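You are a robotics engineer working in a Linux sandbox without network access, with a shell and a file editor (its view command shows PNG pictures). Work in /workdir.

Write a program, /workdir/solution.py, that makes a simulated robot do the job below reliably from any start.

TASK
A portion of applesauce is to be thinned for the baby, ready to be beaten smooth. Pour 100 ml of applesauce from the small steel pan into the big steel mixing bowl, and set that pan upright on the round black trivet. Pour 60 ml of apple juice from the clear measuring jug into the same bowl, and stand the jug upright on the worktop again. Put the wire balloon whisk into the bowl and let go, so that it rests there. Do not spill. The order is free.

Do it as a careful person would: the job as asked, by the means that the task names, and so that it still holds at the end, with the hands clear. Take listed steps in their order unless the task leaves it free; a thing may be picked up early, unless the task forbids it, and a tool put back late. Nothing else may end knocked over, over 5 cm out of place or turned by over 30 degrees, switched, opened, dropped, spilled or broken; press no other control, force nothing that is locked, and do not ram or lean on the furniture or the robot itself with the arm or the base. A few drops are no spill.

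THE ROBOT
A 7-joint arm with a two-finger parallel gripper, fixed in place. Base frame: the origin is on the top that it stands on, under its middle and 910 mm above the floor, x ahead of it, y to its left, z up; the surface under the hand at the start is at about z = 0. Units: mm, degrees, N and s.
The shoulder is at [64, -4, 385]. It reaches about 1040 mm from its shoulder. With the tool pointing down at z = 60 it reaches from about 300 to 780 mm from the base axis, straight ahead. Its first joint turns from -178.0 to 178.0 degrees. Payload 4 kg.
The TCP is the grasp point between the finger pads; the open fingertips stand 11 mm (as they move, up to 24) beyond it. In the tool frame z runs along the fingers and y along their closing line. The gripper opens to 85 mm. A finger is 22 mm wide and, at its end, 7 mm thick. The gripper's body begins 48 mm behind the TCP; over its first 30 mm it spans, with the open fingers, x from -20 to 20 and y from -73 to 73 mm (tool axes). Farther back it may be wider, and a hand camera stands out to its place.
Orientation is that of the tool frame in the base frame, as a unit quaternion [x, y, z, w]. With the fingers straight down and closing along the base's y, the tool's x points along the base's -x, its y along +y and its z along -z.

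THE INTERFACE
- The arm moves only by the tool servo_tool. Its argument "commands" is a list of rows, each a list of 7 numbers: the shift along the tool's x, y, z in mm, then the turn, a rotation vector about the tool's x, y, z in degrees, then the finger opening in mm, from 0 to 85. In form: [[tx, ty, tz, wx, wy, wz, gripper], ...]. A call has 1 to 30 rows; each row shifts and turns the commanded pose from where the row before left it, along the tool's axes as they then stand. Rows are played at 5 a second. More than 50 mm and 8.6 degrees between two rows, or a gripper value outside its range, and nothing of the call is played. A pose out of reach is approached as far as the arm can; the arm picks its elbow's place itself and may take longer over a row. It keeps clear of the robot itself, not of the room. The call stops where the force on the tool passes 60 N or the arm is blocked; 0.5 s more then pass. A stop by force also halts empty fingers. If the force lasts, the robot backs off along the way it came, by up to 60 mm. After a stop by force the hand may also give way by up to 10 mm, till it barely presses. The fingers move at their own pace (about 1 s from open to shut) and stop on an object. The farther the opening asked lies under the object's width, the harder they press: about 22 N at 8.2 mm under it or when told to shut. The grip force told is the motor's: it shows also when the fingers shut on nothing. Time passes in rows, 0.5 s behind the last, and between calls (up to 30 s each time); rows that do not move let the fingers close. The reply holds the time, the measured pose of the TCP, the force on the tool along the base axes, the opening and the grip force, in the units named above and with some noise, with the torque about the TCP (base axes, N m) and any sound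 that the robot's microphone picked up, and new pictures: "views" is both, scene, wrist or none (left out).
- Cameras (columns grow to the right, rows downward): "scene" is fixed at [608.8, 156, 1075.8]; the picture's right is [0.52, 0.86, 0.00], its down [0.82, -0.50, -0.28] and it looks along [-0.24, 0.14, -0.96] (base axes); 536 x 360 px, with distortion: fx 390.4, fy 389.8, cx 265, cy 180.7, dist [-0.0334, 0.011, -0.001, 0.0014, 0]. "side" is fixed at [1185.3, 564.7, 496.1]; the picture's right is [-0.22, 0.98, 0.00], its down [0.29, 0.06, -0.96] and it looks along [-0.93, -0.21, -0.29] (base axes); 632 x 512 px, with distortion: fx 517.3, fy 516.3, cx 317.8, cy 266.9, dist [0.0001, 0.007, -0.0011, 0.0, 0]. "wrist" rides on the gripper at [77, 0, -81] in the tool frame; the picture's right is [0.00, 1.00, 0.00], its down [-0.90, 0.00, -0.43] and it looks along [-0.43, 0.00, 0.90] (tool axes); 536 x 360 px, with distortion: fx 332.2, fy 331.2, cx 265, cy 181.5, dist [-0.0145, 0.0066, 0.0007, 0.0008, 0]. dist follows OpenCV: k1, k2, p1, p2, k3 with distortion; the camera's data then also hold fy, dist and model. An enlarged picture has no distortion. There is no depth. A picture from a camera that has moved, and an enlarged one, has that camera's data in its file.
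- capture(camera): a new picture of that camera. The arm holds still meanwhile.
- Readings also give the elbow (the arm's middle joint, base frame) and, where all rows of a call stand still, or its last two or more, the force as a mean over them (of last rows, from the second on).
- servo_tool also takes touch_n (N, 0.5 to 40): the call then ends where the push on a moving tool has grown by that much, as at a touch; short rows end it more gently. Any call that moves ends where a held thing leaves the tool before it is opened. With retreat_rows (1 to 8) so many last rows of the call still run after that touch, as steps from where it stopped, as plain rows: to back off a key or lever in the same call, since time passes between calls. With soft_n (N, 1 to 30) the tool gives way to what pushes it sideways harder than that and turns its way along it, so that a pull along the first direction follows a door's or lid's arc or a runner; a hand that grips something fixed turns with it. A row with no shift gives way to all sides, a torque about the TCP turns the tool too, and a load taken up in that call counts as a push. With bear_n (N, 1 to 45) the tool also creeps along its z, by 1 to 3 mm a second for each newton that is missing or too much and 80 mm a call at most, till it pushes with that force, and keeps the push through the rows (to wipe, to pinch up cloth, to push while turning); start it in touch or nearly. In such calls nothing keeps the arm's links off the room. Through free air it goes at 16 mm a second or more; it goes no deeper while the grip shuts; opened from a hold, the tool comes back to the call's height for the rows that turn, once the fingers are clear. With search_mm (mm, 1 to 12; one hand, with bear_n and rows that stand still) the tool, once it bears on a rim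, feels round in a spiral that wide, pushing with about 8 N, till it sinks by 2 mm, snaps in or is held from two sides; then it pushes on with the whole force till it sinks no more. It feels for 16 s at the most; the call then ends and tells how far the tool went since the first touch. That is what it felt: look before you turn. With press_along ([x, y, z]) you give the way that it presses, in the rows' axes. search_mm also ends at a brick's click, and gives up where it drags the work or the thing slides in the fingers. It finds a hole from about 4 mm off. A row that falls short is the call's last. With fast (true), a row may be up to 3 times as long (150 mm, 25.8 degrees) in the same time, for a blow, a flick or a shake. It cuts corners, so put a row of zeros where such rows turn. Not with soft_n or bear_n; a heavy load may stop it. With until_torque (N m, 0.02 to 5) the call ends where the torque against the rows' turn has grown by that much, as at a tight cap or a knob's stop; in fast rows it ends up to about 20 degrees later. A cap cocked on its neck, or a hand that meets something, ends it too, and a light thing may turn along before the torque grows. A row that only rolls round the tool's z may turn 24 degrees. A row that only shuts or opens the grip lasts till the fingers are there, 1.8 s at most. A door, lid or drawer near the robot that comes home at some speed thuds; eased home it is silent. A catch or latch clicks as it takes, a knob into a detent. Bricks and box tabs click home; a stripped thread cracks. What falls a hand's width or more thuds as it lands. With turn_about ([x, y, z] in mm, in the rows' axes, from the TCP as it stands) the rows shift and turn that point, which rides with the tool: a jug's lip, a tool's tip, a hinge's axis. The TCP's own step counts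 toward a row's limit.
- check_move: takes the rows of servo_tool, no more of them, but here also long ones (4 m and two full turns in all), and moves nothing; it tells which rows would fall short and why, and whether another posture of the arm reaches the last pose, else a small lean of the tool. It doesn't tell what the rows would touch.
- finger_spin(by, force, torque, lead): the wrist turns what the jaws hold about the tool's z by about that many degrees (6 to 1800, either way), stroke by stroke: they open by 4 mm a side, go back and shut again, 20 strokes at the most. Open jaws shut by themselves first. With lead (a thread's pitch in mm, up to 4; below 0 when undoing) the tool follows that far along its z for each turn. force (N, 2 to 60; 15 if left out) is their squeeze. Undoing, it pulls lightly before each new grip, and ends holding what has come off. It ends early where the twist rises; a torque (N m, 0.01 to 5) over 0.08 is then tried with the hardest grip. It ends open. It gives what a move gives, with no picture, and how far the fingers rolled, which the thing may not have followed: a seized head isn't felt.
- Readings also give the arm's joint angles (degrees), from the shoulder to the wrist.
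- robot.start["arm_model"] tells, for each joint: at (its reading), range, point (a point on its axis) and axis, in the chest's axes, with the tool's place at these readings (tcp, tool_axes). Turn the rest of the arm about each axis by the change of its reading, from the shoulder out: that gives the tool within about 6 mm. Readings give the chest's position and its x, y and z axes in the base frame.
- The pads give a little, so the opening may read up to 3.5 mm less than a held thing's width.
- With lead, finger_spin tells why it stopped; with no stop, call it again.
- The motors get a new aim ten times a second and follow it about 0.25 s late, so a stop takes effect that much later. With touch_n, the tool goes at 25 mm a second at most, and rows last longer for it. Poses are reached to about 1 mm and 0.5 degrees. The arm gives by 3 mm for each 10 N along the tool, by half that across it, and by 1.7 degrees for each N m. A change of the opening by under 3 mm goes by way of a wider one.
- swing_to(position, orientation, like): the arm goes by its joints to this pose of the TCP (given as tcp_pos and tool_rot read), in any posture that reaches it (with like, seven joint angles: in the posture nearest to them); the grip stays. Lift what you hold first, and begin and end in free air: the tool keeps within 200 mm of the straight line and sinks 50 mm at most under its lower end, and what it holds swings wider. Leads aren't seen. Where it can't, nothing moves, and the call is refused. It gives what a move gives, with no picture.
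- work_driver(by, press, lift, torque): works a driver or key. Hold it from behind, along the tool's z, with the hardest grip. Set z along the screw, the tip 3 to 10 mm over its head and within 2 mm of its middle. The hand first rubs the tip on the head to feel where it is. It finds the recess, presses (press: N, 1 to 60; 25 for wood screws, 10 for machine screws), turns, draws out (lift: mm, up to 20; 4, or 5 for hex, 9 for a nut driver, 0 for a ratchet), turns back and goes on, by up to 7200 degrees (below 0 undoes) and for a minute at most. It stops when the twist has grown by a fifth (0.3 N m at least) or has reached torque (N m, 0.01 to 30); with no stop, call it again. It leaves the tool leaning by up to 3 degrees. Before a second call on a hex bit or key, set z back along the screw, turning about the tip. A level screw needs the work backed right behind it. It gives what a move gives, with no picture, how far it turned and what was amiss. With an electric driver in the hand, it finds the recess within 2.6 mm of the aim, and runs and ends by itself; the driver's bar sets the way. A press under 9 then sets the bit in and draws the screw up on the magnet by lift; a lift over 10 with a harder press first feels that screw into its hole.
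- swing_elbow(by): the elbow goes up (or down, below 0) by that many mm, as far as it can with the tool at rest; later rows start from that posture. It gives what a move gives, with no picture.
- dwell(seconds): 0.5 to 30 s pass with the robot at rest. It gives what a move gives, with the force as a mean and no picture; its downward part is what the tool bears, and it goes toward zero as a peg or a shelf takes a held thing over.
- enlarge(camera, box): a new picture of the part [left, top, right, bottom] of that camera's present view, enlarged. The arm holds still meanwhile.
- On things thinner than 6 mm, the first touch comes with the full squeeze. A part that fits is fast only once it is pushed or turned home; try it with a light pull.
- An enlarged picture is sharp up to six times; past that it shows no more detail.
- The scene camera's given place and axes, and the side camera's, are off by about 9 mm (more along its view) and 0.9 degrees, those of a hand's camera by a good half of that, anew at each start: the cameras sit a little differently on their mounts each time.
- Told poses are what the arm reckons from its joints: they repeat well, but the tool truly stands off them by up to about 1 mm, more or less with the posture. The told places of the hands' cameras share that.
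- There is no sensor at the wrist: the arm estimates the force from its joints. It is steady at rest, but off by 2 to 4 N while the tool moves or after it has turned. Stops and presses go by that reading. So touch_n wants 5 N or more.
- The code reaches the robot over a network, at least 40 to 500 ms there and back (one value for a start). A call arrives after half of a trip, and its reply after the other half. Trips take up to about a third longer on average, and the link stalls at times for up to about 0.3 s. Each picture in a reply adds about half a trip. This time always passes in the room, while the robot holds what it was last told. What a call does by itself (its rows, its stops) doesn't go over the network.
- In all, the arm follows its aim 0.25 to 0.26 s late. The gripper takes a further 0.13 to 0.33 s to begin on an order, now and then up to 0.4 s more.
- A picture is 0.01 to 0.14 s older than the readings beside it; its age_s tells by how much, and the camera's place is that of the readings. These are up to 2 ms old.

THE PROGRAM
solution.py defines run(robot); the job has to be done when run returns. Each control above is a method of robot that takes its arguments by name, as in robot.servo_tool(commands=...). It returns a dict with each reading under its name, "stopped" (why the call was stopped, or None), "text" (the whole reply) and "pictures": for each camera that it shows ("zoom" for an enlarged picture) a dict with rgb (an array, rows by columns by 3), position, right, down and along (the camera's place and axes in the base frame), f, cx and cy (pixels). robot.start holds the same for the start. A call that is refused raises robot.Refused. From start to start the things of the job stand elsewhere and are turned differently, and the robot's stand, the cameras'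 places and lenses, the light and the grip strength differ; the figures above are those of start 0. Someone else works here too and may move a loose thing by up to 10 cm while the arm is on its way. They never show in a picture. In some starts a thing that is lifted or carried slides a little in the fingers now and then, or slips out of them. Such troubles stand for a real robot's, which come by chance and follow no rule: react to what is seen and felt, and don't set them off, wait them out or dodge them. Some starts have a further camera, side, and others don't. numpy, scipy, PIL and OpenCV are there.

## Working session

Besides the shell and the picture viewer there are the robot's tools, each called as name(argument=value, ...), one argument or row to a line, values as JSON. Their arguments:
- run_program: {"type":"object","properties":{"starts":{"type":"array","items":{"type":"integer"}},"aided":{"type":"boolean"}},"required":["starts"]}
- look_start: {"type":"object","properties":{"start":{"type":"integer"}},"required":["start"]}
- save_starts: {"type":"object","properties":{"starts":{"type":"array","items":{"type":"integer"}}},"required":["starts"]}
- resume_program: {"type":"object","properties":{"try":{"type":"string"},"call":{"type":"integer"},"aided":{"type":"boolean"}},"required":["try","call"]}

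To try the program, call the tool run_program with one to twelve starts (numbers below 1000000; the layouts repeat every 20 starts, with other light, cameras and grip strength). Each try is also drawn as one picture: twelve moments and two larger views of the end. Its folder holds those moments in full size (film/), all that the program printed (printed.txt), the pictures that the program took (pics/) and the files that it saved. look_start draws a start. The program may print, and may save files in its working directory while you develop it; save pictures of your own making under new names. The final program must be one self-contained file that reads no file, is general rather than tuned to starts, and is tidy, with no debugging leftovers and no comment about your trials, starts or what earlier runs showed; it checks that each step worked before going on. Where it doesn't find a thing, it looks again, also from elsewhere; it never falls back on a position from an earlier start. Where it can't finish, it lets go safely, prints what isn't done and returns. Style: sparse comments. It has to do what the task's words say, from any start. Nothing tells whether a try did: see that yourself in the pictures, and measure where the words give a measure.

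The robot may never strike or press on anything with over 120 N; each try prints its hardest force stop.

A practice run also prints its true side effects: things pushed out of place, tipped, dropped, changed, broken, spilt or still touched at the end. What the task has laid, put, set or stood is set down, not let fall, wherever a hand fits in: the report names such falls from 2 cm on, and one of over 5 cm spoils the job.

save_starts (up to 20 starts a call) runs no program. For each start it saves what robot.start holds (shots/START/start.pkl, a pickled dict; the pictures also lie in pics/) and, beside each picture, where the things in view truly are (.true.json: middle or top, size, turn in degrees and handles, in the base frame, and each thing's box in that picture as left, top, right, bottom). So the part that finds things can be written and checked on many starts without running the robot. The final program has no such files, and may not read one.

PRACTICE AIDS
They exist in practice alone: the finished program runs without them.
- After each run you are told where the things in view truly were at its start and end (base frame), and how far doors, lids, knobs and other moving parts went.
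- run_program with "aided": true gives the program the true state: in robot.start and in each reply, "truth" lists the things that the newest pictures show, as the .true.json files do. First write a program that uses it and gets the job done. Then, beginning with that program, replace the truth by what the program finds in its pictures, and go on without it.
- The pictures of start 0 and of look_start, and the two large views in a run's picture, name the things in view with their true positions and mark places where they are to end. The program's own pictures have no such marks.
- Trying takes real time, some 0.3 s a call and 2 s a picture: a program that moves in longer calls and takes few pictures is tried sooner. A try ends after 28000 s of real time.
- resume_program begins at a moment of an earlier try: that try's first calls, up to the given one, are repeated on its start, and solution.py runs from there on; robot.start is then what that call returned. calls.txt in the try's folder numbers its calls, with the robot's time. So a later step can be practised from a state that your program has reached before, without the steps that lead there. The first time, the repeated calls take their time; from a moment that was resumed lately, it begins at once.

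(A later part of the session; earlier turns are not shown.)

View /workdir/tmp/a.png

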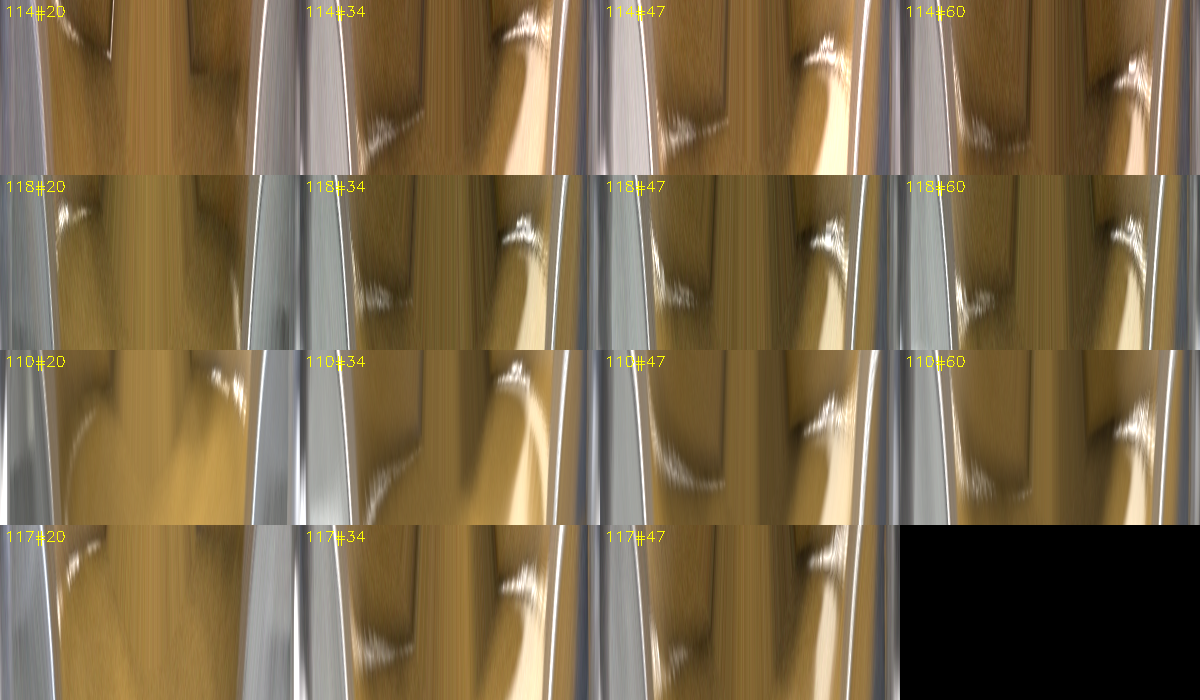

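View /workdir/tmp/b.png

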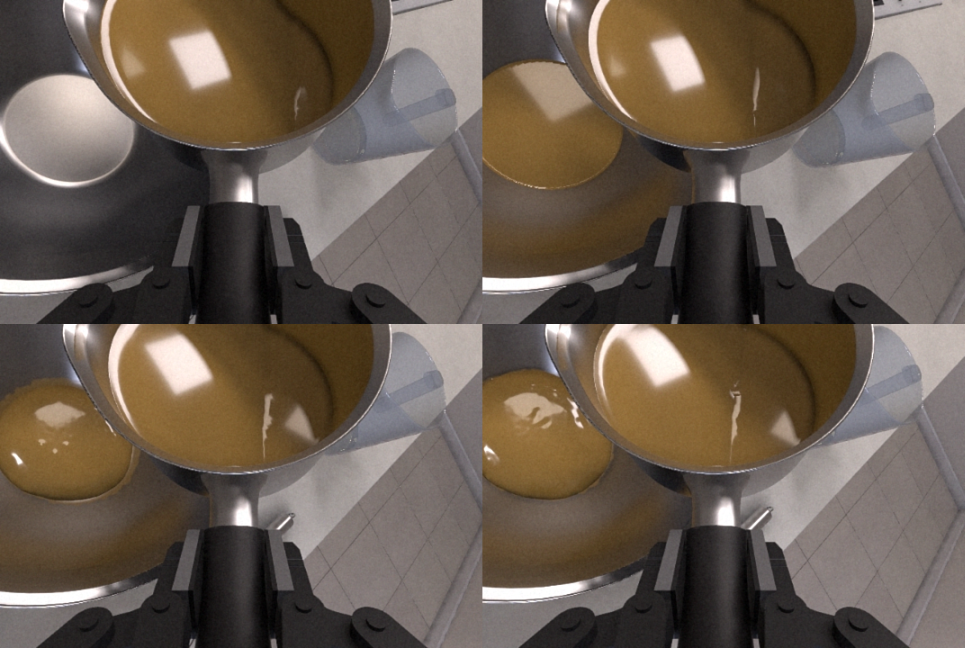

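```bash
cd /workdir; wc -l src/*; cat build.sh; cat src/a_head.py src/b_shapes.py
```

```text
   99 src/a_head.py
  264 src/b_shapes.py
  168 src/c_view.py
  238 src/d_arm.py
  251 src/e_sight.py
  437 src/f_job.py
   91 src/z_dev.py
 1548 total
#!/bin/sh
cd /workdir; cat src/[a-y]_*.py > solution.py
[ "$1" = final ] || cat src/z_dev.py "$@" >> solution.py
python3 -c "import ast;ast.parse(open('/workdir/solution.py').read())" && wc -l solution.py
"""Pour applesauce and apple juice into the mixing bowl and rest the whisk in it (mm, degrees, ml)."""
from collections import namedtuple
from contextlib import suppress
from functools import cache
from itertools import product

import cv2
import numpy as np
from scipy import ndimage
from scipy.optimize import brentq, least_squares
from scipy.spatial.transform import Rotation as Rot

SAUCE_ML = 100
JUICE_ML = 60

X, Y, Z = np.eye(3)


class Trouble(Exception):
    """A step did not work."""


class Lost(Trouble):
    """A thing was not found anywhere."""


class Short(Trouble):
    """A move ended short of its goal."""


# ---------------------------------------------------------------- geometry

def unit(v):
    v = np.asarray(v, float)
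    return v / (np.linalg.norm(v, axis=-1, keepdims=True) + 1e-12)


def shift(x=0.0, y=0.0, z=0.0):
    T = np.eye(4)
    T[:3, 3] = x, y, z
    return T


def turn(axis, degrees=1.0, about=(0, 0, 0)):
    T = np.eye(4)
    T[:3, :3] = cv2.Rodrigues(np.radians(np.asarray(axis, float) * degrees))[0]
    T[:3, 3] = about - T[:3, :3] @ about
    return T


def nudge(x):
    return shift(*x[:3]) @ turn(x[3:6])


def inv(T):
    return np.linalg.inv(T)


def apply(T, points):
    return np.asarray(points, float) @ np.swapaxes(T[..., :3, :3], -1, -2) + (T[:3, 3] if T.ndim == 2 else T[:, None, :3, 3])


def standing(x, y, yaw=0.0, z=0.0):
    return shift(x, y, z) @ turn(Z, yaw)


def raised(T, height):
    return shift(z=max(0, height - T[2, 3])) @ T


def heading(v):
    return np.degrees(np.arctan2(v[1], v[0]))


def toward(degrees):
    t = np.radians(degrees)
    return np.stack([np.cos(t), np.sin(t), 0 * t], -1)


def wrap(degrees):
    return (degrees + 180) % 360 - 180


def tilt_of(T):
    return np.degrees(np.arccos(np.clip(T[2, 2], -1, 1)))


def apart(A, B):
    """Distance and angle between two poses."""
    return np.linalg.norm(A[:3, 3] - B[:3, 3]), np.degrees(Rot.from_matrix(A[:3, :3].T @ B[:3, :3]).magnitude())


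def resample(rows, spacing):
    rows = np.asarray(rows, float)
    s = np.r_[0, np.cumsum(np.linalg.norm(np.diff(rows, axis=0), axis=1))]
    at = np.linspace(0, s[-1], int(s[-1] / spacing) + 2)
    return np.stack([np.interp(at, s, column) for column in rows.T], 1)


# ---------------------------------------------------------------- shapes
# Each thing's frame lies under its axis, with x along the handle (for the whisk: toward the balloon).

def ring(radius, z, spout=None, count=96):
    t = np.linspace(-180, 180, count, endpoint=False)
    if spout:
        at, out, width = spout
        radius = radius + out * np.exp(-(wrap(t - at) / width) ** 2)[:, None]
    return radius * toward(t) + z * Z


def bar_sides(eye, spine):
    """Silhouettes of a bar with an oval section, given by rows of x, z, half width and half thickness."""
    middle = np.c_[spine[:, 0], np.zeros(len(spine)), spine[:, 1]]
    along = unit(np.gradient(middle, axis=0))
    out = unit(np.cross(along, middle - eye))
    wide, thick = spine[:, 2:3] * Y, spine[:, 3:4] * np.cross(along, Y)
    share = unit(np.c_[(out * wide).sum(1), (out * thick).sum(1)])
    half = share[:, :1] * wide + share[:, 1:] * thick
    return [middle + half, middle - half]


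def cone_sides(eye, foot, slope, low, high):
    cosine = (foot + slope * eye[2]) / (np.hypot(*eye[:2]) + 1e-9)
    if cosine > 0.8:
        return []
    z = np.linspace(low, high, 24)[:, None]
    return [(foot + slope * z) * toward(heading(eye) + s * np.degrees(np.arccos(cosine))) + z * Z for s in (1, -1)]


class Hollow(namedtuple("Hollow", "floor radius slope top")):
    """The conical inside of a vessel. A liquid's surface is where up . point = level, in the vessel's frame."""

    def volume(self, up, level):
        z = np.linspace(self.floor, self.top, 1500)
        r = self.radius + self.slope * z
        d = np.clip((level - up[2] * z) / (r * max(np.hypot(*up[:2]), 1e-3)), -1, 1)
        return np.mean(r * r * (np.arccos(-d) + d * np.sqrt(1 - d * d))) * (self.top - self.floor) / 1000

    def level(self, up, volume):
        return brentq(lambda level: self.volume(up, level) - volume, -100, 200)

    def shore(self, up, level):
        """The liquid's edge along the wall and, where the floor lies bare, across it."""
        lean, r = max(np.hypot(*up[:2]), 1e-3), self.radius + self.slope * self.floor
        wet = np.degrees(np.arccos(np.clip((up[2] * self.floor - level) / (r * lean), -0.9999, 0.9999)))
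        out = toward(heading(-up) + np.linspace(-wet, wet, 120))
        z = ((level - self.radius * out @ up) / (up[2] + self.slope * out @ up))[:, None]
        wall = (self.radius + self.slope * z) * out + z * Z
        return wall, np.linspace(wall[0], wall[-1], 40)[3:-3]


class Thing:
    """A kind of thing, known by its outline.

    levels: heights at which the outline is sought; sure: the least fit that counts as found;
    posts: its bulk as upright cylinders (x, radius, bottom, top), rounded off below.
    """
    round, sure, elevation = False, 0.5, 86

    @staticmethod
    def field(image):
        """Edge directions as doubled-angle vectors, of length near 1 for any clear edge, however faint."""
        gy, gx = np.gradient(blur(image, 0.7))
        xx, yy, xy = (blur(g, 0.8) for g in (gx * gx, gy * gy, gx * gy))
        return np.dstack([xx - yy, 2 * xy]) / (xx + yy + 0.5 * blur(xx + yy, 3) + 2)[..., None]

    @classmethod
    def pattern(cls, view, T):
        """The outline as it falls on the nearest of the levels, with the field's value wanted at each point."""
        points, tangents = [], []
        for curve in cls.curves(view, T):
            level = min(cls.levels, key=lambda z: abs(z - curve[:, 2].mean()))
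            points.append(view.eye + (curve - view.eye) * (view.eye[2] - level) / (view.eye[2] - curve[:, 2:]))
            tangents.append(np.gradient(points[-1], axis=0))
        tangents = np.concatenate(tangents)
        return np.concatenate(points), -toward(2 * heading(tangents.T))[:, :2] / len(tangents)

    @classmethod
    def confirm(cls, view, T, score):
        return settle(cls, [view], T)

    @classmethod
    def recheck(cls, view, T):
        """The pose from a close view that may show only a part of the thing; None if it is not there."""
        fitted, fit = refine(cls, [view], T)
        rival, rival_fit = settle(cls, [view], fitted)
        beaten = rival_fit > fit + 0.03 and max(apart(rival, T)) > 10
        return fitted if fit > 0.8 * cls.sure and max(apart(fitted, T)) < 10 and not beaten else None

    @classmethod
    def curves(cls, view, T):
        return [apply(T, c) for c in cls.outline(apply(inv(T), view.eye))]

    @staticmethod
    def looks_right(view, T):
        return True


class Bowl(Thing):
    name, radius, height, middle = "mixing bowl", 129.6, 124.7, (0, 0, 110)
    round, levels = True, (5, 125)
    posts = [(0, 130, 118, 125)]
    foot, floor, rise = 50, 4, 0.7

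    @staticmethod
    def shore(radius):
        return ring(radius, Bowl.floor + Bowl.rise * max(0, radius - Bowl.foot))

    @staticmethod
    def volume(radius):
        return np.pi * Bowl.rise * (radius ** 3 - Bowl.foot ** 3) / 3000

    @staticmethod
    def outline(eye):
        return [ring(Bowl.radius, Bowl.height, count=150), ring(123.1, 121.7, count=100), ring(Bowl.foot, Bowl.floor, count=40)]


class Trivet(Thing):
    name, radius, height, middle = "trivet", 90.5, 18, (0, 0, 15)
    round, levels, sure = True, (15,), 0.6
    posts = [(0, 91, 0, 18)]

    @staticmethod
    def outline(eye):
        return [ring(Trivet.radius, 14.5)]

    @staticmethod
    def looks_right(view, T):
        inside, outside = (view.colour(apply(T, ring(r, 15))).sum() for r in (84, 115))
        return inside < 0.65 * outside


class Pan(Thing):
    name, radius, height, middle = "pan", 68.25, 71.9, (70, 0, 70)
    levels, sure, elevation, yaw_step = (73,), 0.7, 70, 2
    posts = [(0, 72, 0, 72), (115, 22, 48, 80), (160, 24, 60, 90), (202, 20, 72, 98)]
    lip = np.array([0, -75.6, 71.9])
    hollow = Hollow(floor=3.0, radius=63.3, slope=0.0, top=71.9)
    lip_ahead, lip_heights = 8, ((0, 15, 36), (225, 215, 158))
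    handle = resample([(92, 58, 12, 9), (110, 63, 11.3, 9), (130, 68, 13, 9), (160, 76, 15, 9),
                       (190, 84, 15.3, 9), (208, 89, 14.5, 8)], 4)

    @staticmethod
    def outline(eye):
        return [ring(Pan.radius, Pan.height, (-90, 7.4, 15.8))] + bar_sides(eye, Pan.handle)

    @staticmethod
    def looks_right(view, T):
        return view.is_orange(apply(T, ring(25, 50)))


class Jug(Thing):
    name, radius, height, middle = "jug", 59.9, 145.3, (10, 0, 85)
    levels, sure, elevation, yaw_step = (8, 142), 0.55, 55, 4
    posts = [(0, 60, 0, 146), (-55, 17, 110, 146), (88, 16, 22, 140)]
    lip = np.array([-70.5, 0, 145.3])
    foot, slope = 50.4, 0.0654
    hollow = Hollow(floor=4.0, radius=47.3, slope=slope, top=145.3)
    lip_ahead, lip_heights = -12, ((0, 20, 56, 70), (298, 280, 200, 180))
    handle = resample([(x, z, 11, 6) for x, z in
                       [(64, 133), (82, 133), (91, 130), (96, 122), (97, 110), (95, 34)]], 4)

    @staticmethod
    def outline(eye):
        rim = np.roll(ring(Jug.radius, Jug.height, (180, 11, 17.6), 288), 30, axis=0)
        return ([rim[:60], rim[60::3], ring(Jug.foot, 3, count=48)]
                + bar_sides(eye, Jug.handle) + cone_sides(eye, Jug.foot, Jug.slope, 10, 125))

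    @staticmethod
    def looks_right(view, T):
        return not view.is_orange(apply(T, ring(35, 120)), 1.5)


class Whisk(Thing):
    """Wires and glints make no steady outline, so the whisk is known as a patch of fine detail on plain ground."""
    name, middle = "whisk", (0, 0, 20)
    levels, sure, yaw_step = (19,), 0.78, 2
    posts = [(x, 22, 0, 30) for x in (-125, -85, -45, -5)] + [(x, 30, 0, 53) for x in (40, 80, 115)]
    profile = np.array([(-143, 3), (-136, 10), (-26, 10.7), (-18, 5), (0, 7), (20, 11), (40, 16), (60, 21.5),
                        (80, 25.5), (97, 27), (108, 26), (118, 23.7), (130, 17.5), (138, 11), (144, 2)])

    @staticmethod
    def field(image):
        image = np.log(image + 30)
        detail = blur((blur(image, 0.6) - blur(image, 1.2)) ** 2, 0.9)
        return (detail / (detail + 0.3 * blur(detail, 3) + 3 * np.median(detail) + 1e-5))[..., None]

    @classmethod
    @cache
    def patches(cls, step):
        """A grid of points, which of them the whisk covers, and how much detail at the others counts against it."""
        x, y = np.meshgrid(np.arange(-200, 201.0, step), np.arange(-60, 61.0, step))
        body = np.abs(y) < np.interp(x, *cls.profile.T, left=-1, right=-1)
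        away = ndimage.distance_transform_edt(~body, sampling=(step, 0.5 * step))
        return np.stack([x, y, 19 + 0 * x], -1), body, ((away > 4) & (away < 20)) * (1 + 4 * (np.abs(y) < 10))

    @classmethod
    def pattern(cls, view, T):
        points, body, around = cls.patches(1)
        used = body + around > 0
        return apply(T, points[used]), (body / body.sum() - around / around.sum())[used, None]

    @classmethod
    def detail_in(cls, view, T, *parts):
        """The mean detail in each part of the grid; nan where too little of the part is seen."""
        uv = view.project(apply(T, cls.patches(2)[0]))
        detail, seen = cls.field(sample(view.grey, uv))[..., 0], view.shows(uv)
        return [np.average(detail, weights=part * seen) if np.count_nonzero(part * seen) > 40 else np.nan for part in parts]

    @classmethod
    def confirm(cls, view, T, score):
        points, body, around = cls.patches(2)
        x, y, _ = np.moveaxis(points, -1, 0)
        parts = [x < -80, np.abs(x + 50) < 30, np.abs(x - 10) < 30] + [(x > 60) & (np.abs(y - k) < 8) for k in (-17, 0, 17)]
        ends = cls.detail_in(view, T, *[(around > 1) & (k * x > 150) for k in (-1, 1)])
        return T, score + np.nanmin(cls.detail_in(view, T, *(body & parts)) + [0.6]) - np.nan_to_num(ends, nan=0.2).mean()

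    @classmethod
    def recheck(cls, view, T):
        _, body, around = cls.patches(2)
        shifts = list(product(range(-32, 33, 8), range(-12, 13, 2)))
        contrast = np.nan_to_num([np.subtract(*cls.detail_in(view, T @ shift(*xy), body, around)) for xy in shifts])
        along, across = shifts[contrast.argmax()]
        return T @ shift(0, across / 2) if contrast.max() > 0.3 and abs(along) < 20 and abs(across) < 7 else None

    @staticmethod
    def looks_right(view, T):
        through, around = (view.colour(apply(T @ shift(97), ring(r, 25))).sum() for r in (17, 55))
        return 0.6 < through / around < 1.1


def finger_outline(grow=0.0):
    """The silhouette of the open fingers as the hand's camera sees it, in the tool frame."""
    tip, half, inner, outer = 11 + grow, 9.7 + grow, 42.5 - grow, 50.8 + grow
    corners = np.array([(half, outer, tip - 12), (half, outer, tip), (half, inner, tip), (-half, inner, tip), (-half, inner, tip - 28)])
    return [np.linspace(a, b, count + 2)[1:-1] * (1, side, 1)
            for side in (1, -1) for a, b, count in zip(corners, corners[1:], (6, 6, 14, 18))]


Grip = namedtuple("Grip", "tool opening gaps leeway", defaults=[10])


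def hand_at(x, z, pitch):
    """The tool at (x, 0, z), closing along y and pointing toward -x, pitch degrees below level."""
    return shift(x, 0, z) @ turn(Y, 270 - pitch)


def whisk_grips():
    """Grips round the handle, as deep as the fingertips can go without touching the worktop."""
    for x, flip, pitch, lean in product((-45, -110), (0, 180), (66, 78, 90, 102, 114), (0, -10, 10, -20, 20)):
        on_axis = shift(x, 0, 20 + 0.07 * x) @ turn(X, lean) @ turn(Z, flip) @ hand_at(0, 0, pitch)
        depth = min(14, (on_axis[2, 3] - 2.5 - np.abs(on_axis[2, :2]) @ (11, 27)) / -on_axis[2, 2])
        if depth > 5:
            yield Grip(on_axis @ shift(z=depth - 24), 40, (16, 26))


PAN_GRIP = Grip(hand_at(106, 62, 48), 60, (17, 30))
PAN_PINCH = [Grip(hand_at(110, 68, 90) @ turn(Z, flip), 55, (17, 30)) for flip in (0, 180)]
JUG_GRIP = Grip(hand_at(75.5, 125, 72), 48, (16, 26), 15)
JUG_PINCH = [Grip(turn(Z, side * at) @ shift(56.5) @ turn(Z, lean) @ hand_at(0, 134, pitch), 36, (1, 14))
             for side in (1, -1) for at in range(35, 146, 15) for lean in (90, -90) for pitch in (42, 55, 70)]
WHISK_GRIPS = list(whisk_grips())
```

```bash
cd /workdir; cat src/c_view.py src/d_arm.py
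```

```text
# ---------------------------------------------------------------- pictures

class View:
    """A picture with its camera; mount corrects the camera's told pose, in the camera's own axes."""

    def __init__(self, pic, mount=np.eye(4)):
        self.rgb = np.asarray(pic["rgb"], np.float32)
        self.grey = self.rgb.mean(2)
        self.smooth = blur(self.rgb, 0.7)
        self.linear = blur((self.rgb / 255) ** 2.2, 0.7)
        self.told = shift(*pic["position"])
        self.told[:3, :3] = Rot.from_matrix(np.array([pic["right"], pic["down"], pic["along"]]).T).as_matrix()
        self.f = np.array([pic["f"], pic.get("fy", pic["f"])])
        self.c = np.array([pic["cx"], pic["cy"]])
        self.dist = np.array(pic.get("dist", np.zeros(5)), float)
        self.size = np.array(self.rgb.shape[1::-1])
        self.visible = np.pad(np.ones(self.size[::-1] - 10, np.float32), 5)
        self.correct(mount)

    def correct(self, mount):
        T = self.told @ mount
        self.eye, self.axes = T[:3, 3], T[:3, :3]

    def project(self, points):
        c = (np.asarray(points, float) - self.eye) @ self.axes
        depth = np.maximum(c[..., 2], 1.0)
        x, y = np.clip(c[..., 0] / depth, -2, 2), np.clip(c[..., 1] / depth, -2, 2)
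        k1, k2, p1, p2, k3 = self.dist
        r2 = x * x + y * y
        k = 1 + r2 * (k1 + r2 * (k2 + r2 * k3))
        return np.stack([x * k + 2 * p1 * x * y + p2 * (r2 + 2 * x * x),
                         y * k + 2 * p2 * x * y + p1 * (r2 + 2 * y * y)], -1) * self.f + self.c

    def hide(self, points):
        cv2.fillConvexPoly(self.visible, cv2.convexHull(self.project(points).astype(np.int32)), 0)

    def shows(self, uv):
        return sample(self.visible, uv) > 0.99

    def pixels_per_mm(self, point):
        return self.f[0] / max((point - self.eye) @ self.axes[:, 2], 50)

    def colour(self, points):
        return np.median(sample(self.smooth, self.project(points)), axis=0)

    def is_orange(self, points, ratio=1.35):
        red, _, blue = self.colour(points)
        return red > ratio * blue


def sample(image, uv):
    flat = np.asarray(uv, np.float32).reshape(len(uv), -1, 2)
    out = cv2.remap(image, flat[..., 0], flat[..., 1], cv2.INTER_LINEAR, borderMode=cv2.BORDER_REPLICATE)
    return out.reshape(uv.shape[:-1] + image.shape[2:])


def blur(image, sigma):
    return cv2.GaussianBlur(image, (0, 0), sigma)


def level_grid(centre, cells, step, z=0.0):
    axis = np.arange(-cells, cells + 1) * step
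    return np.stack(np.meshgrid(axis + centre[0], axis + centre[1], z), -1)[:, :, 0]


def locate(thing, view, centre, span, count=3):
    """Poses of a thing standing within span of centre, with how well each fits, best first."""
    step = np.clip(1 / view.pixels_per_mm(np.r_[centre[:2], 0]), 2.0, 3.0)
    yaws = [0] if thing.round else np.arange(0, 360, thing.yaw_step)
    patterns = [thing.pattern(view, standing(*centre[:2], yaw, centre[2])) for yaw in yaws]
    half = int(max(np.abs(points - centre)[:, :2].max() for points, _ in patterns) / step) + 2
    grid = level_grid(centre, int(span / step) + half, step)
    fields = {}
    for z in thing.levels:
        uv = view.project(grid + z * Z)
        fields[z] = np.float32(thing.field(sample(view.grey, uv)) * view.shows(uv)[..., None])
    best, best_yaw = -np.inf, 0
    for yaw, (points, values) in zip(yaws, patterns):
        cells = np.rint((points - centre) / step).astype(int) + half
        score = 0
        for z, field in fields.items():
            on = np.abs(points[:, 2] - z) < 1
            template = np.zeros((2 * half + 1, 2 * half + 1, field.shape[2]), np.float32)
            np.add.at(template, (cells[on, 1], cells[on, 0]), values[on])
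            score = score + cv2.matchTemplate(field, template, cv2.TM_CCORR)
        best, best_yaw = np.maximum(best, score), np.where(score > best, yaw, best_yaw)
    peaks = np.argwhere((best == ndimage.maximum_filter(best, 15)) & (best > 0.03))
    found = [(standing(*grid[r + half, c + half, :2], best_yaw[r, c], centre[2]), best[r, c])
             for r, c in sorted(peaks, key=lambda peak: -best[tuple(peak)])[:4 * count]]
    found = [(T, score) for T, score in found if thing.looks_right(view, T)][:count]
    return sorted((thing.confirm(view, T, score) for T, score in found), key=lambda item: -item[1])


Edges = namedtuple("Edges", "at normal weight seen")


def find_edges(view, curves, reach):
    """For each point of the curves, the picture's edge within reach pixels across it."""
    lines = [view.project(c) for c in curves]
    uv = np.concatenate(lines)
    along = unit(np.concatenate([np.gradient(line, axis=0) for line in lines]))
    normal = along[:, ::-1] * (1, -1)
    s = np.arange(-reach - 1, reach + 1.01, 0.5)
    patch = sample(view.linear, uv[:, None, None] + s[:, None, None] * normal[:, None, None]
                   + np.arange(-3, 4)[:, None] * along[:, None, None])
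    patch *= 116 / (patch.mean((1, 2, 3), keepdims=True) + 0.005) ** 0.55  # place edges in linear light, weigh in grey levels
    across = np.linalg.norm((patch[:, 2:] - patch[:, :-2]).mean(2), axis=-1) / 3 ** 0.5
    lengthwise = np.linalg.norm(patch[:, 1:-1, 4:].mean(2) - patch[:, 1:-1, :3].mean(2), axis=-1) / 4 / 3 ** 0.5
    g, s = across[:, 1:-1], s[2:-2]
    peak = (g >= across[:, 2:]) & (g >= across[:, :-2]) & (g > 2.5 * lengthwise[:, 1:-1])
    merit = np.minimum(g, 8 + 0.1 * g) * peak * np.exp(-0.85 * (s / reach) ** 2)
    i, k = np.arange(len(uv)), merit.argmax(1)
    a, b, c = across[i, k], across[i, k + 1], across[i, k + 2]
    offset = s[k] + 0.25 * np.clip((a - c) / (a - 2 * b + c - 1e-9), -1, 1)
    seen = view.shows(uv)
    return Edges(uv + offset[:, None] * normal, normal, np.clip((b - 0.8) / 2, 0, 1) * seen * peak[i, k], seen)


def misfit(view, curves, edges):
    return ((view.project(np.concatenate(curves)) - edges.at) * edges.normal).sum(1)


def support(parts, least=0.6):
    """The share of the curves' visible points that lie on an edge; it drops where less than least is visible."""
    edges = [find_edges(view, curves, 2) for view, curves in parts]
    found = sum((e.weight * (np.abs(misfit(*part, e)) < 1.5)).sum() for part, e in zip(parts, edges))
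    return found / sum(max(e.seen.sum(), least * len(e.seen)) for e in edges)


def align(model, spread, reaches=(8, 5, 3, 2, 2), start=None):
    """Fit the parameters of model(x) -> [(view, curves)] to the edges; also gives the support."""
    spread = np.asarray(spread, float)
    x = np.zeros(len(spread)) if start is None else start
    for reach in reaches:
        edges = [find_edges(view, curves, reach) for view, curves in model(x)]

        def residuals(x):
            return np.concatenate([misfit(*part, e) * e.weight for part, e in zip(model(x), edges)] + [x / spread])

        x = least_squares(residuals, x, loss="cauchy", f_scale=max(0.5, reach / 4), x_scale=spread, max_nfev=12).x
    return x, support(model(x), 0.3)


def refine(thing, views, T, reaches=(8, 5, 3, 2, 2)):
    """Fit a standing thing's place and yaw."""
    outlines = [thing.outline(apply(inv(T), view.eye)) for view in views]

    def model(x):
        return [(view, [apply(T @ standing(*x), c) for c in curves]) for view, curves in zip(views, outlines)]

    x, found = align(model, [10, 10] if thing.round else [10, 10, 10], reaches)
    return T @ standing(*x), found


def settle(thing, views, T):
    """The best pose of any yaw at about the place of T, with its support."""
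    def fit(T):
        return support([(view, thing.curves(view, T)) for view in views])

    poses = [refine(thing, views, T, (4, 3, 2))[0]]
    if not thing.round and fit(poses[0]) > 0.5 * thing.sure:
        turned = [poses[0] @ turn(Z, yaw) for yaw in np.arange(0, 360, thing.yaw_step)]
        fits = np.array([fit(T) for T in turned])
        fits *= fits == ndimage.maximum_filter1d(fits, 7, mode="wrap")
        poses += [refine(thing, views, turned[k], (3, 2))[0] for k in np.argsort(-fits)[:3]]
    return max(((T, fit(T)) for T in poses), key=lambda item: item[1])


# ---------------------------------------------------------------- arm

class Chain:
    """Forward and inverse kinematics, for batches, from the arm model that the robot reports."""

    def __init__(self, start):
        model = start["arm_model"]
        origin, axes = np.array(start["chest position"]), np.array(start["chest axes"])
        self.at = np.array(model["at"], float)
        self.lo, self.hi = np.array(model["range"], float).T
        self.point = np.array(model["point"]) @ axes + origin
        self.axis = unit(np.array(model["axis"]) @ axes)
        self.tcp = np.array(model["tcp"]) @ axes + origin
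        self.tool = Rot.from_matrix((np.array(model["tool_axes"]) @ axes).T).as_matrix()
        self.cross = np.array([np.cross(np.eye(3), a) for a in self.axis])

    def forward(self, q):
        t = np.radians(q - self.at)[..., None, None]
        turns = np.eye(3) + np.sin(t) * self.cross + (1 - np.cos(t)) * (self.cross @ self.cross)
        R, p = np.broadcast_to(np.eye(3), (len(q), 3, 3)), np.zeros((len(q), 3))
        points, axes = [], []
        for j in range(7):
            points.append(R @ self.point[j] + p)
            axes.append(R @ self.axis[j])
            R = R @ turns[:, j]
            p = points[-1] - R @ self.point[j]
        return R @ self.tcp + p, R @ self.tool, np.stack(points, 1), np.stack(axes, 1)

    def inverse(self, q, T):
        """Joint angles nearest to q for the poses T, how far they miss, and the joints' places."""
        lo, hi = self.lo + 4, self.hi - 4
        for _ in range(6):
            p, R, points, axes = self.forward(q)
            error = np.c_[T[:, :3, 3] - p, 300 * Rot.from_matrix(T[:, :3, :3] @ R.transpose(0, 2, 1)).as_rotvec()]
            miss = np.linalg.norm(error, axis=1)
            if miss.max() < 1:
                break
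            J = np.concatenate([np.cross(axes, p[:, None] - points), 300 * axes], 2)
            for _ in range(2):
                dq = np.degrees(J @ np.linalg.solve(J.transpose(0, 2, 1) @ J + 100 * np.eye(6), error[..., None]))[..., 0]
                J = J * ~(((q >= hi) & (dq > 0)) | ((q <= lo) & (dq < 0)))[..., None]
            q = np.clip(q + dq / np.maximum(1, np.abs(dq).max(1, keepdims=True) / 25), lo, hi)
        return q, miss, points


def spin_between(A, B):
    quat = Rot.from_matrix(B[..., :3, :3] @ np.swapaxes(A[..., :3, :3], -1, -2)).as_quat()
    return wrap(2 * np.degrees(np.arctan2(quat[..., 2], quat[..., 3])))


def between(A, B, spin, t):
    """Poses at the shares t of the way from A to B, turning by spin about the vertical."""
    spin, t = np.reshape(spin, (-1, 1)), np.reshape(t, (-1, 1))
    a, b = Rot.from_matrix(A[..., :3, :3]), Rot.from_matrix(B[..., :3, :3])
    lean = (a.inv() * Rot.from_rotvec(-spin * Z, degrees=True) * b).as_rotvec()
    T = A + t[..., None] * (B - A)
    T[:, :3, :3] = (Rot.from_rotvec(t * spin * Z, degrees=True) * a * Rot.from_rotvec(t * lean)).as_matrix()
    return T


def gap_to_posts(points, posts):
    """Level and upward distances from points to upright cylinders (x, y, top, radius, ...)."""
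    offset = points[..., None, :] - posts[:, :3]
    return np.linalg.norm(offset[..., :2], axis=-1) - posts[:, 3], offset[..., 2]


class Arm:
    """Plans and plays moves. While something is held, poses are those of the held thing."""
    BLOCKED = 1000
    HAND = np.array([(0, 0, 0, 22), (0, 42, -55, 26), (0, -42, -55, 26), (0, 0, -100, 42), (77, 0, -95, 25),
                     (-52, 0, -120, 30), (55, 25, -165, 28), (55, -25, -165, 28), (0, 0, -160, 46), (0, 0, -235, 48)])
    LINK_RADIUS, CLUTTER_HEIGHT, STAND_RADIUS = 52, 125, 290

    def __init__(self, robot):
        self.robot = robot
        self.chain = Chain(robot.start)
        self.base = self.chain.point[0] * (1, 1, 0)
        self.opening = 85
        self.held, self.grip, self.least_gap = None, np.eye(4), 0
        self.read(robot.start)

    def read(self, reply):
        self.tool = shift(*reply["tcp_pos"])
        self.tool[:3, :3] = Rot.from_quat(reply["tool_rot"]).as_matrix()
        self.q = np.array(reply["joint angles"], float)
        self.gap = reply["finger_gap"]
        return reply

    @property
    def pose(self):
        return self.tool @ inv(self.grip)

    def upright(self, tool):
        """A high pose with the fingers straight down, from which tool is reached without a further spin."""
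        out = (apply(tool, -310 * Z) - self.base) * (1, 1, 0)
        place = self.base + unit(out) * np.clip(np.linalg.norm(out), 400, 600) + 270 * Z
        return shift(*place) @ turn(Z, spin_between(turn(Y, 180), tool)) @ turn(Y, 180)

    def room(self, tool, joints, posts):
        """How far the arm, the hand and a thing held upright stay from the obstacles."""
        links = np.concatenate([np.linspace(joints[:, a], joints[:, a + 2], 5, axis=1)[:, 1:] for a in (1, 3)], 1)
        hand = apply(tool, self.HAND[:, :3])
        balls, radii = np.concatenate([links, hand], 1), np.r_[[self.LINK_RADIUS] * 8, self.HAND[:, 3]]
        side, above = gap_to_posts(balls, posts)
        side = np.hypot(side + posts[:, 3], (posts[:, 4] - balls[..., 2:]).clip(0)) - posts[:, 3]
        room = [np.hypot(side.clip(0), above.clip(0)).min(2) - radii,
                links[..., 2] - self.LINK_RADIUS - self.CLUTTER_HEIGHT,
                balls[..., 0] - radii + 20]  # the camera mast rises behind the arm's base
        if self.held:
            T = tool @ inv(self.grip)
            x, radius, low, _ = np.transpose(self.held.posts)
            side, above = gap_to_posts(apply(T, np.c_[x, 0 * x, low]), posts)
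            room.append(np.maximum(side - radius[:, None], above).min(2) + 1e3 * (T[:, 2, 2:3] < 0.99))
        return np.concatenate(room, 1).min(1)

    def strain(self, q, tool, room):
        """A cost for awkward postures and for nearness to obstacles and to the clutter around the robot's stand."""
        hand = apply(tool, self.HAND[1:, :3])
        side, above = gap_to_posts(hand, np.array([[*self.base[:2], self.CLUTTER_HEIGHT, self.STAND_RADIUS]]))
        over_stand = (np.maximum(side, above)[..., 0] - self.HAND[1:, 3]).min(1)
        slack = np.minimum(q - self.chain.lo, self.chain.hi - q)
        posture = 4 * ((1 - slack / 25).clip(0) ** 2).sum(1) + (q[:, 2] / 80) ** 2 + 3 * (1 - q[:, 1] / 22).clip(0) ** 2
        return posture + 4 * (1 - room / 25).clip(0, 1) ** 2 + (-over_stand / 20).clip(0)

    def rehearse(self, q, A, B, posts, either_way):
        """Follow each leg from A to B, also the long way round if allowed; gives the end angles, cost and spin."""
        count, A, B = len(q), A @ self.grip, B @ self.grip
        spin = spin_between(A, B)
        if either_way:
            spin, q, A, B = np.r_[spin, spin - np.copysign(360, spin)], np.r_[q, q], np.r_[A, A], np.r_[B, B]
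        worst, travel = 0, 0
        leeway = np.minimum(self.room(A, self.chain.forward(q)[2], posts) - 3, 0)
        for t in np.linspace(0, 1, 7 + int(np.abs(spin).max() / 30))[1:]:
            T = between(A, B, spin, t)
            new, miss, joints = self.chain.inverse(q, T)
            room = self.room(T, joints, posts)
            worst = np.maximum(worst, self.strain(new, T, room) + self.BLOCKED * ((miss > 3) | (room < leeway * (t < 1))))
            q, travel = new, travel + np.abs(new - q).max(1)
        cost = worst + travel / 200
        best = cost.reshape(-1, count).argmin(0) * count + np.arange(count)
        return q[best], cost[best], spin[best]

    def posture(self, uprights):
        """Joint angles, with the elbow on top, for poses with the fingers straight down."""
        q = np.tile([0.0, 40, 0, 80, 0, 60, 0], (len(uprights), 1))
        q[:, 0] = heading((uprights[:, :3, 3] - self.base).T)
        q[:, 6] = spin_between(self.chain.forward(q)[1], uprights)
        return self.chain.inverse(q, uprights)[0]

    def follow(self, routes, posts):
        """The cost of each route (BLOCKED or more where it fails) and the joint angles at its end.

        An empty hand swings to its route's first pose by the joints; a full one gets there upright.
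        """
        routes = np.array(routes).swapaxes(0, 1)
        count = routes.shape[1]
        if self.held:
            q, routes = np.tile(self.q, (count, 1)), np.r_[np.tile(self.pose, (1, count, 1, 1)), routes]
        else:
            q = self.posture(routes[0])
        cost = np.zeros(count)
        for leg, (A, B) in enumerate(zip(routes, routes[1:])):
            alive = cost < self.BLOCKED
            if alive.any():
                q[alive], more, _ = self.rehearse(q[alive], A[alive], B[alive], posts, self.held and leg == 0)
                cost[alive] += more
        return cost, q

    def choose(self, routes, posts, dislike=0):
        cost = self.follow(routes, posts)[0] + dislike
        if cost.min() >= self.BLOCKED:
            raise Trouble("the arm finds no clear way")
        return int(cost.argmin())

    @staticmethod
    def path(A, B, speed, rate, spin=None, grip=np.eye(4)):
        """One pose per row, easing in and out; speed and rate are the tool's most mm and degrees in a row."""
        spin = spin_between(A, B) if spin is None else spin
        probe = between(A, B, spin, np.linspace(0, 1, 21)) @ grip
        length, angle = 20 * np.max([apart(a, b) for a, b in zip(probe, probe[1:])], axis=0)
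        pace = np.r_[0.5, np.ones(max(int(np.ceil(max(length / speed, angle / rate))) - 1, 0)), 0.5]
        return list(between(A, B, spin, np.cumsum(pace) / pace.sum()))

    def play(self, poses, **options):
        tools = [self.tool] + [T @ self.grip for T in poses]
        steps = [inv(a) @ b for a, b in zip(tools, tools[1:])]
        rows = [np.r_[s[:3, 3], Rot.from_matrix(s[:3, :3]).as_rotvec(degrees=True), self.opening].tolist() for s in steps]
        for first in range(0, len(rows), 30):
            reply = self.read(self.robot.servo_tool(commands=rows[first:first + 30], **options))
            if self.held:
                self.feel_hold(reply)
            if reply["stopped"] and "touch_n" in options:
                return reply
            if reply["stopped"]:
                raise Trouble(f"a move was stopped: {reply['stopped']}")
        distance, angle = apart(self.tool, tools[-1])
        if distance > 15 or angle > 6:
            raise Short("a move fell short")
        return reply

    def feel_hold(self, reply):
        if reply["grip_force"] < 5:
            self.read(self.robot.dwell(seconds=1.5))
        if self.gap < self.least_gap:
            name, self.held, self.grip, self.opening = self.held.name, None, np.eye(4), 30
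            self.read(self.robot.servo_tool(commands=[[0, 0, -1, 0, 0, 0, self.opening]] * 3))
            raise Trouble(f"the {name} slipped out of the fingers")

    def move(self, T, speed=40, rate=8, spin=None, **options):
        return self.play(self.path(self.pose, T, speed, rate, spin, self.grip), **options)

    def travel(self, route, speed, rate, spin=None):
        stops = route @ self.grip
        tools = self.path(self.tool, stops[0], speed, rate, spin)
        for a, b in zip(stops, stops[1:]):
            tools += self.path(a, b, speed, rate)
        self.play(tools @ inv(self.grip))

    def carry(self, route, posts):
        self.travel(route, 26, 6, self.rehearse(self.q[None], self.pose[None], route[0][None], posts, True)[2][0])

    def swing(self, q):
        place, axes, _, _ = self.chain.forward(q[None])
        try:
            reply = self.robot.swing_to(position=place[0].tolist(), orientation=Rot.from_matrix(axes[0]).as_quat().tolist(),
                                        like=q.tolist())
        except self.robot.Refused as refusal:
            if np.abs(q - self.q).max() < 25:
                raise Trouble(f"a swing was refused: {refusal}") from refusal
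            self.swing((q + self.q) / 2)
            return self.swing(q)
        if self.read(reply)["stopped"]:
            raise Trouble(f"a move was stopped: {reply['stopped']}")

    def fingers(self, opening):
        self.opening = opening
        self.play([self.pose] * 3)
```

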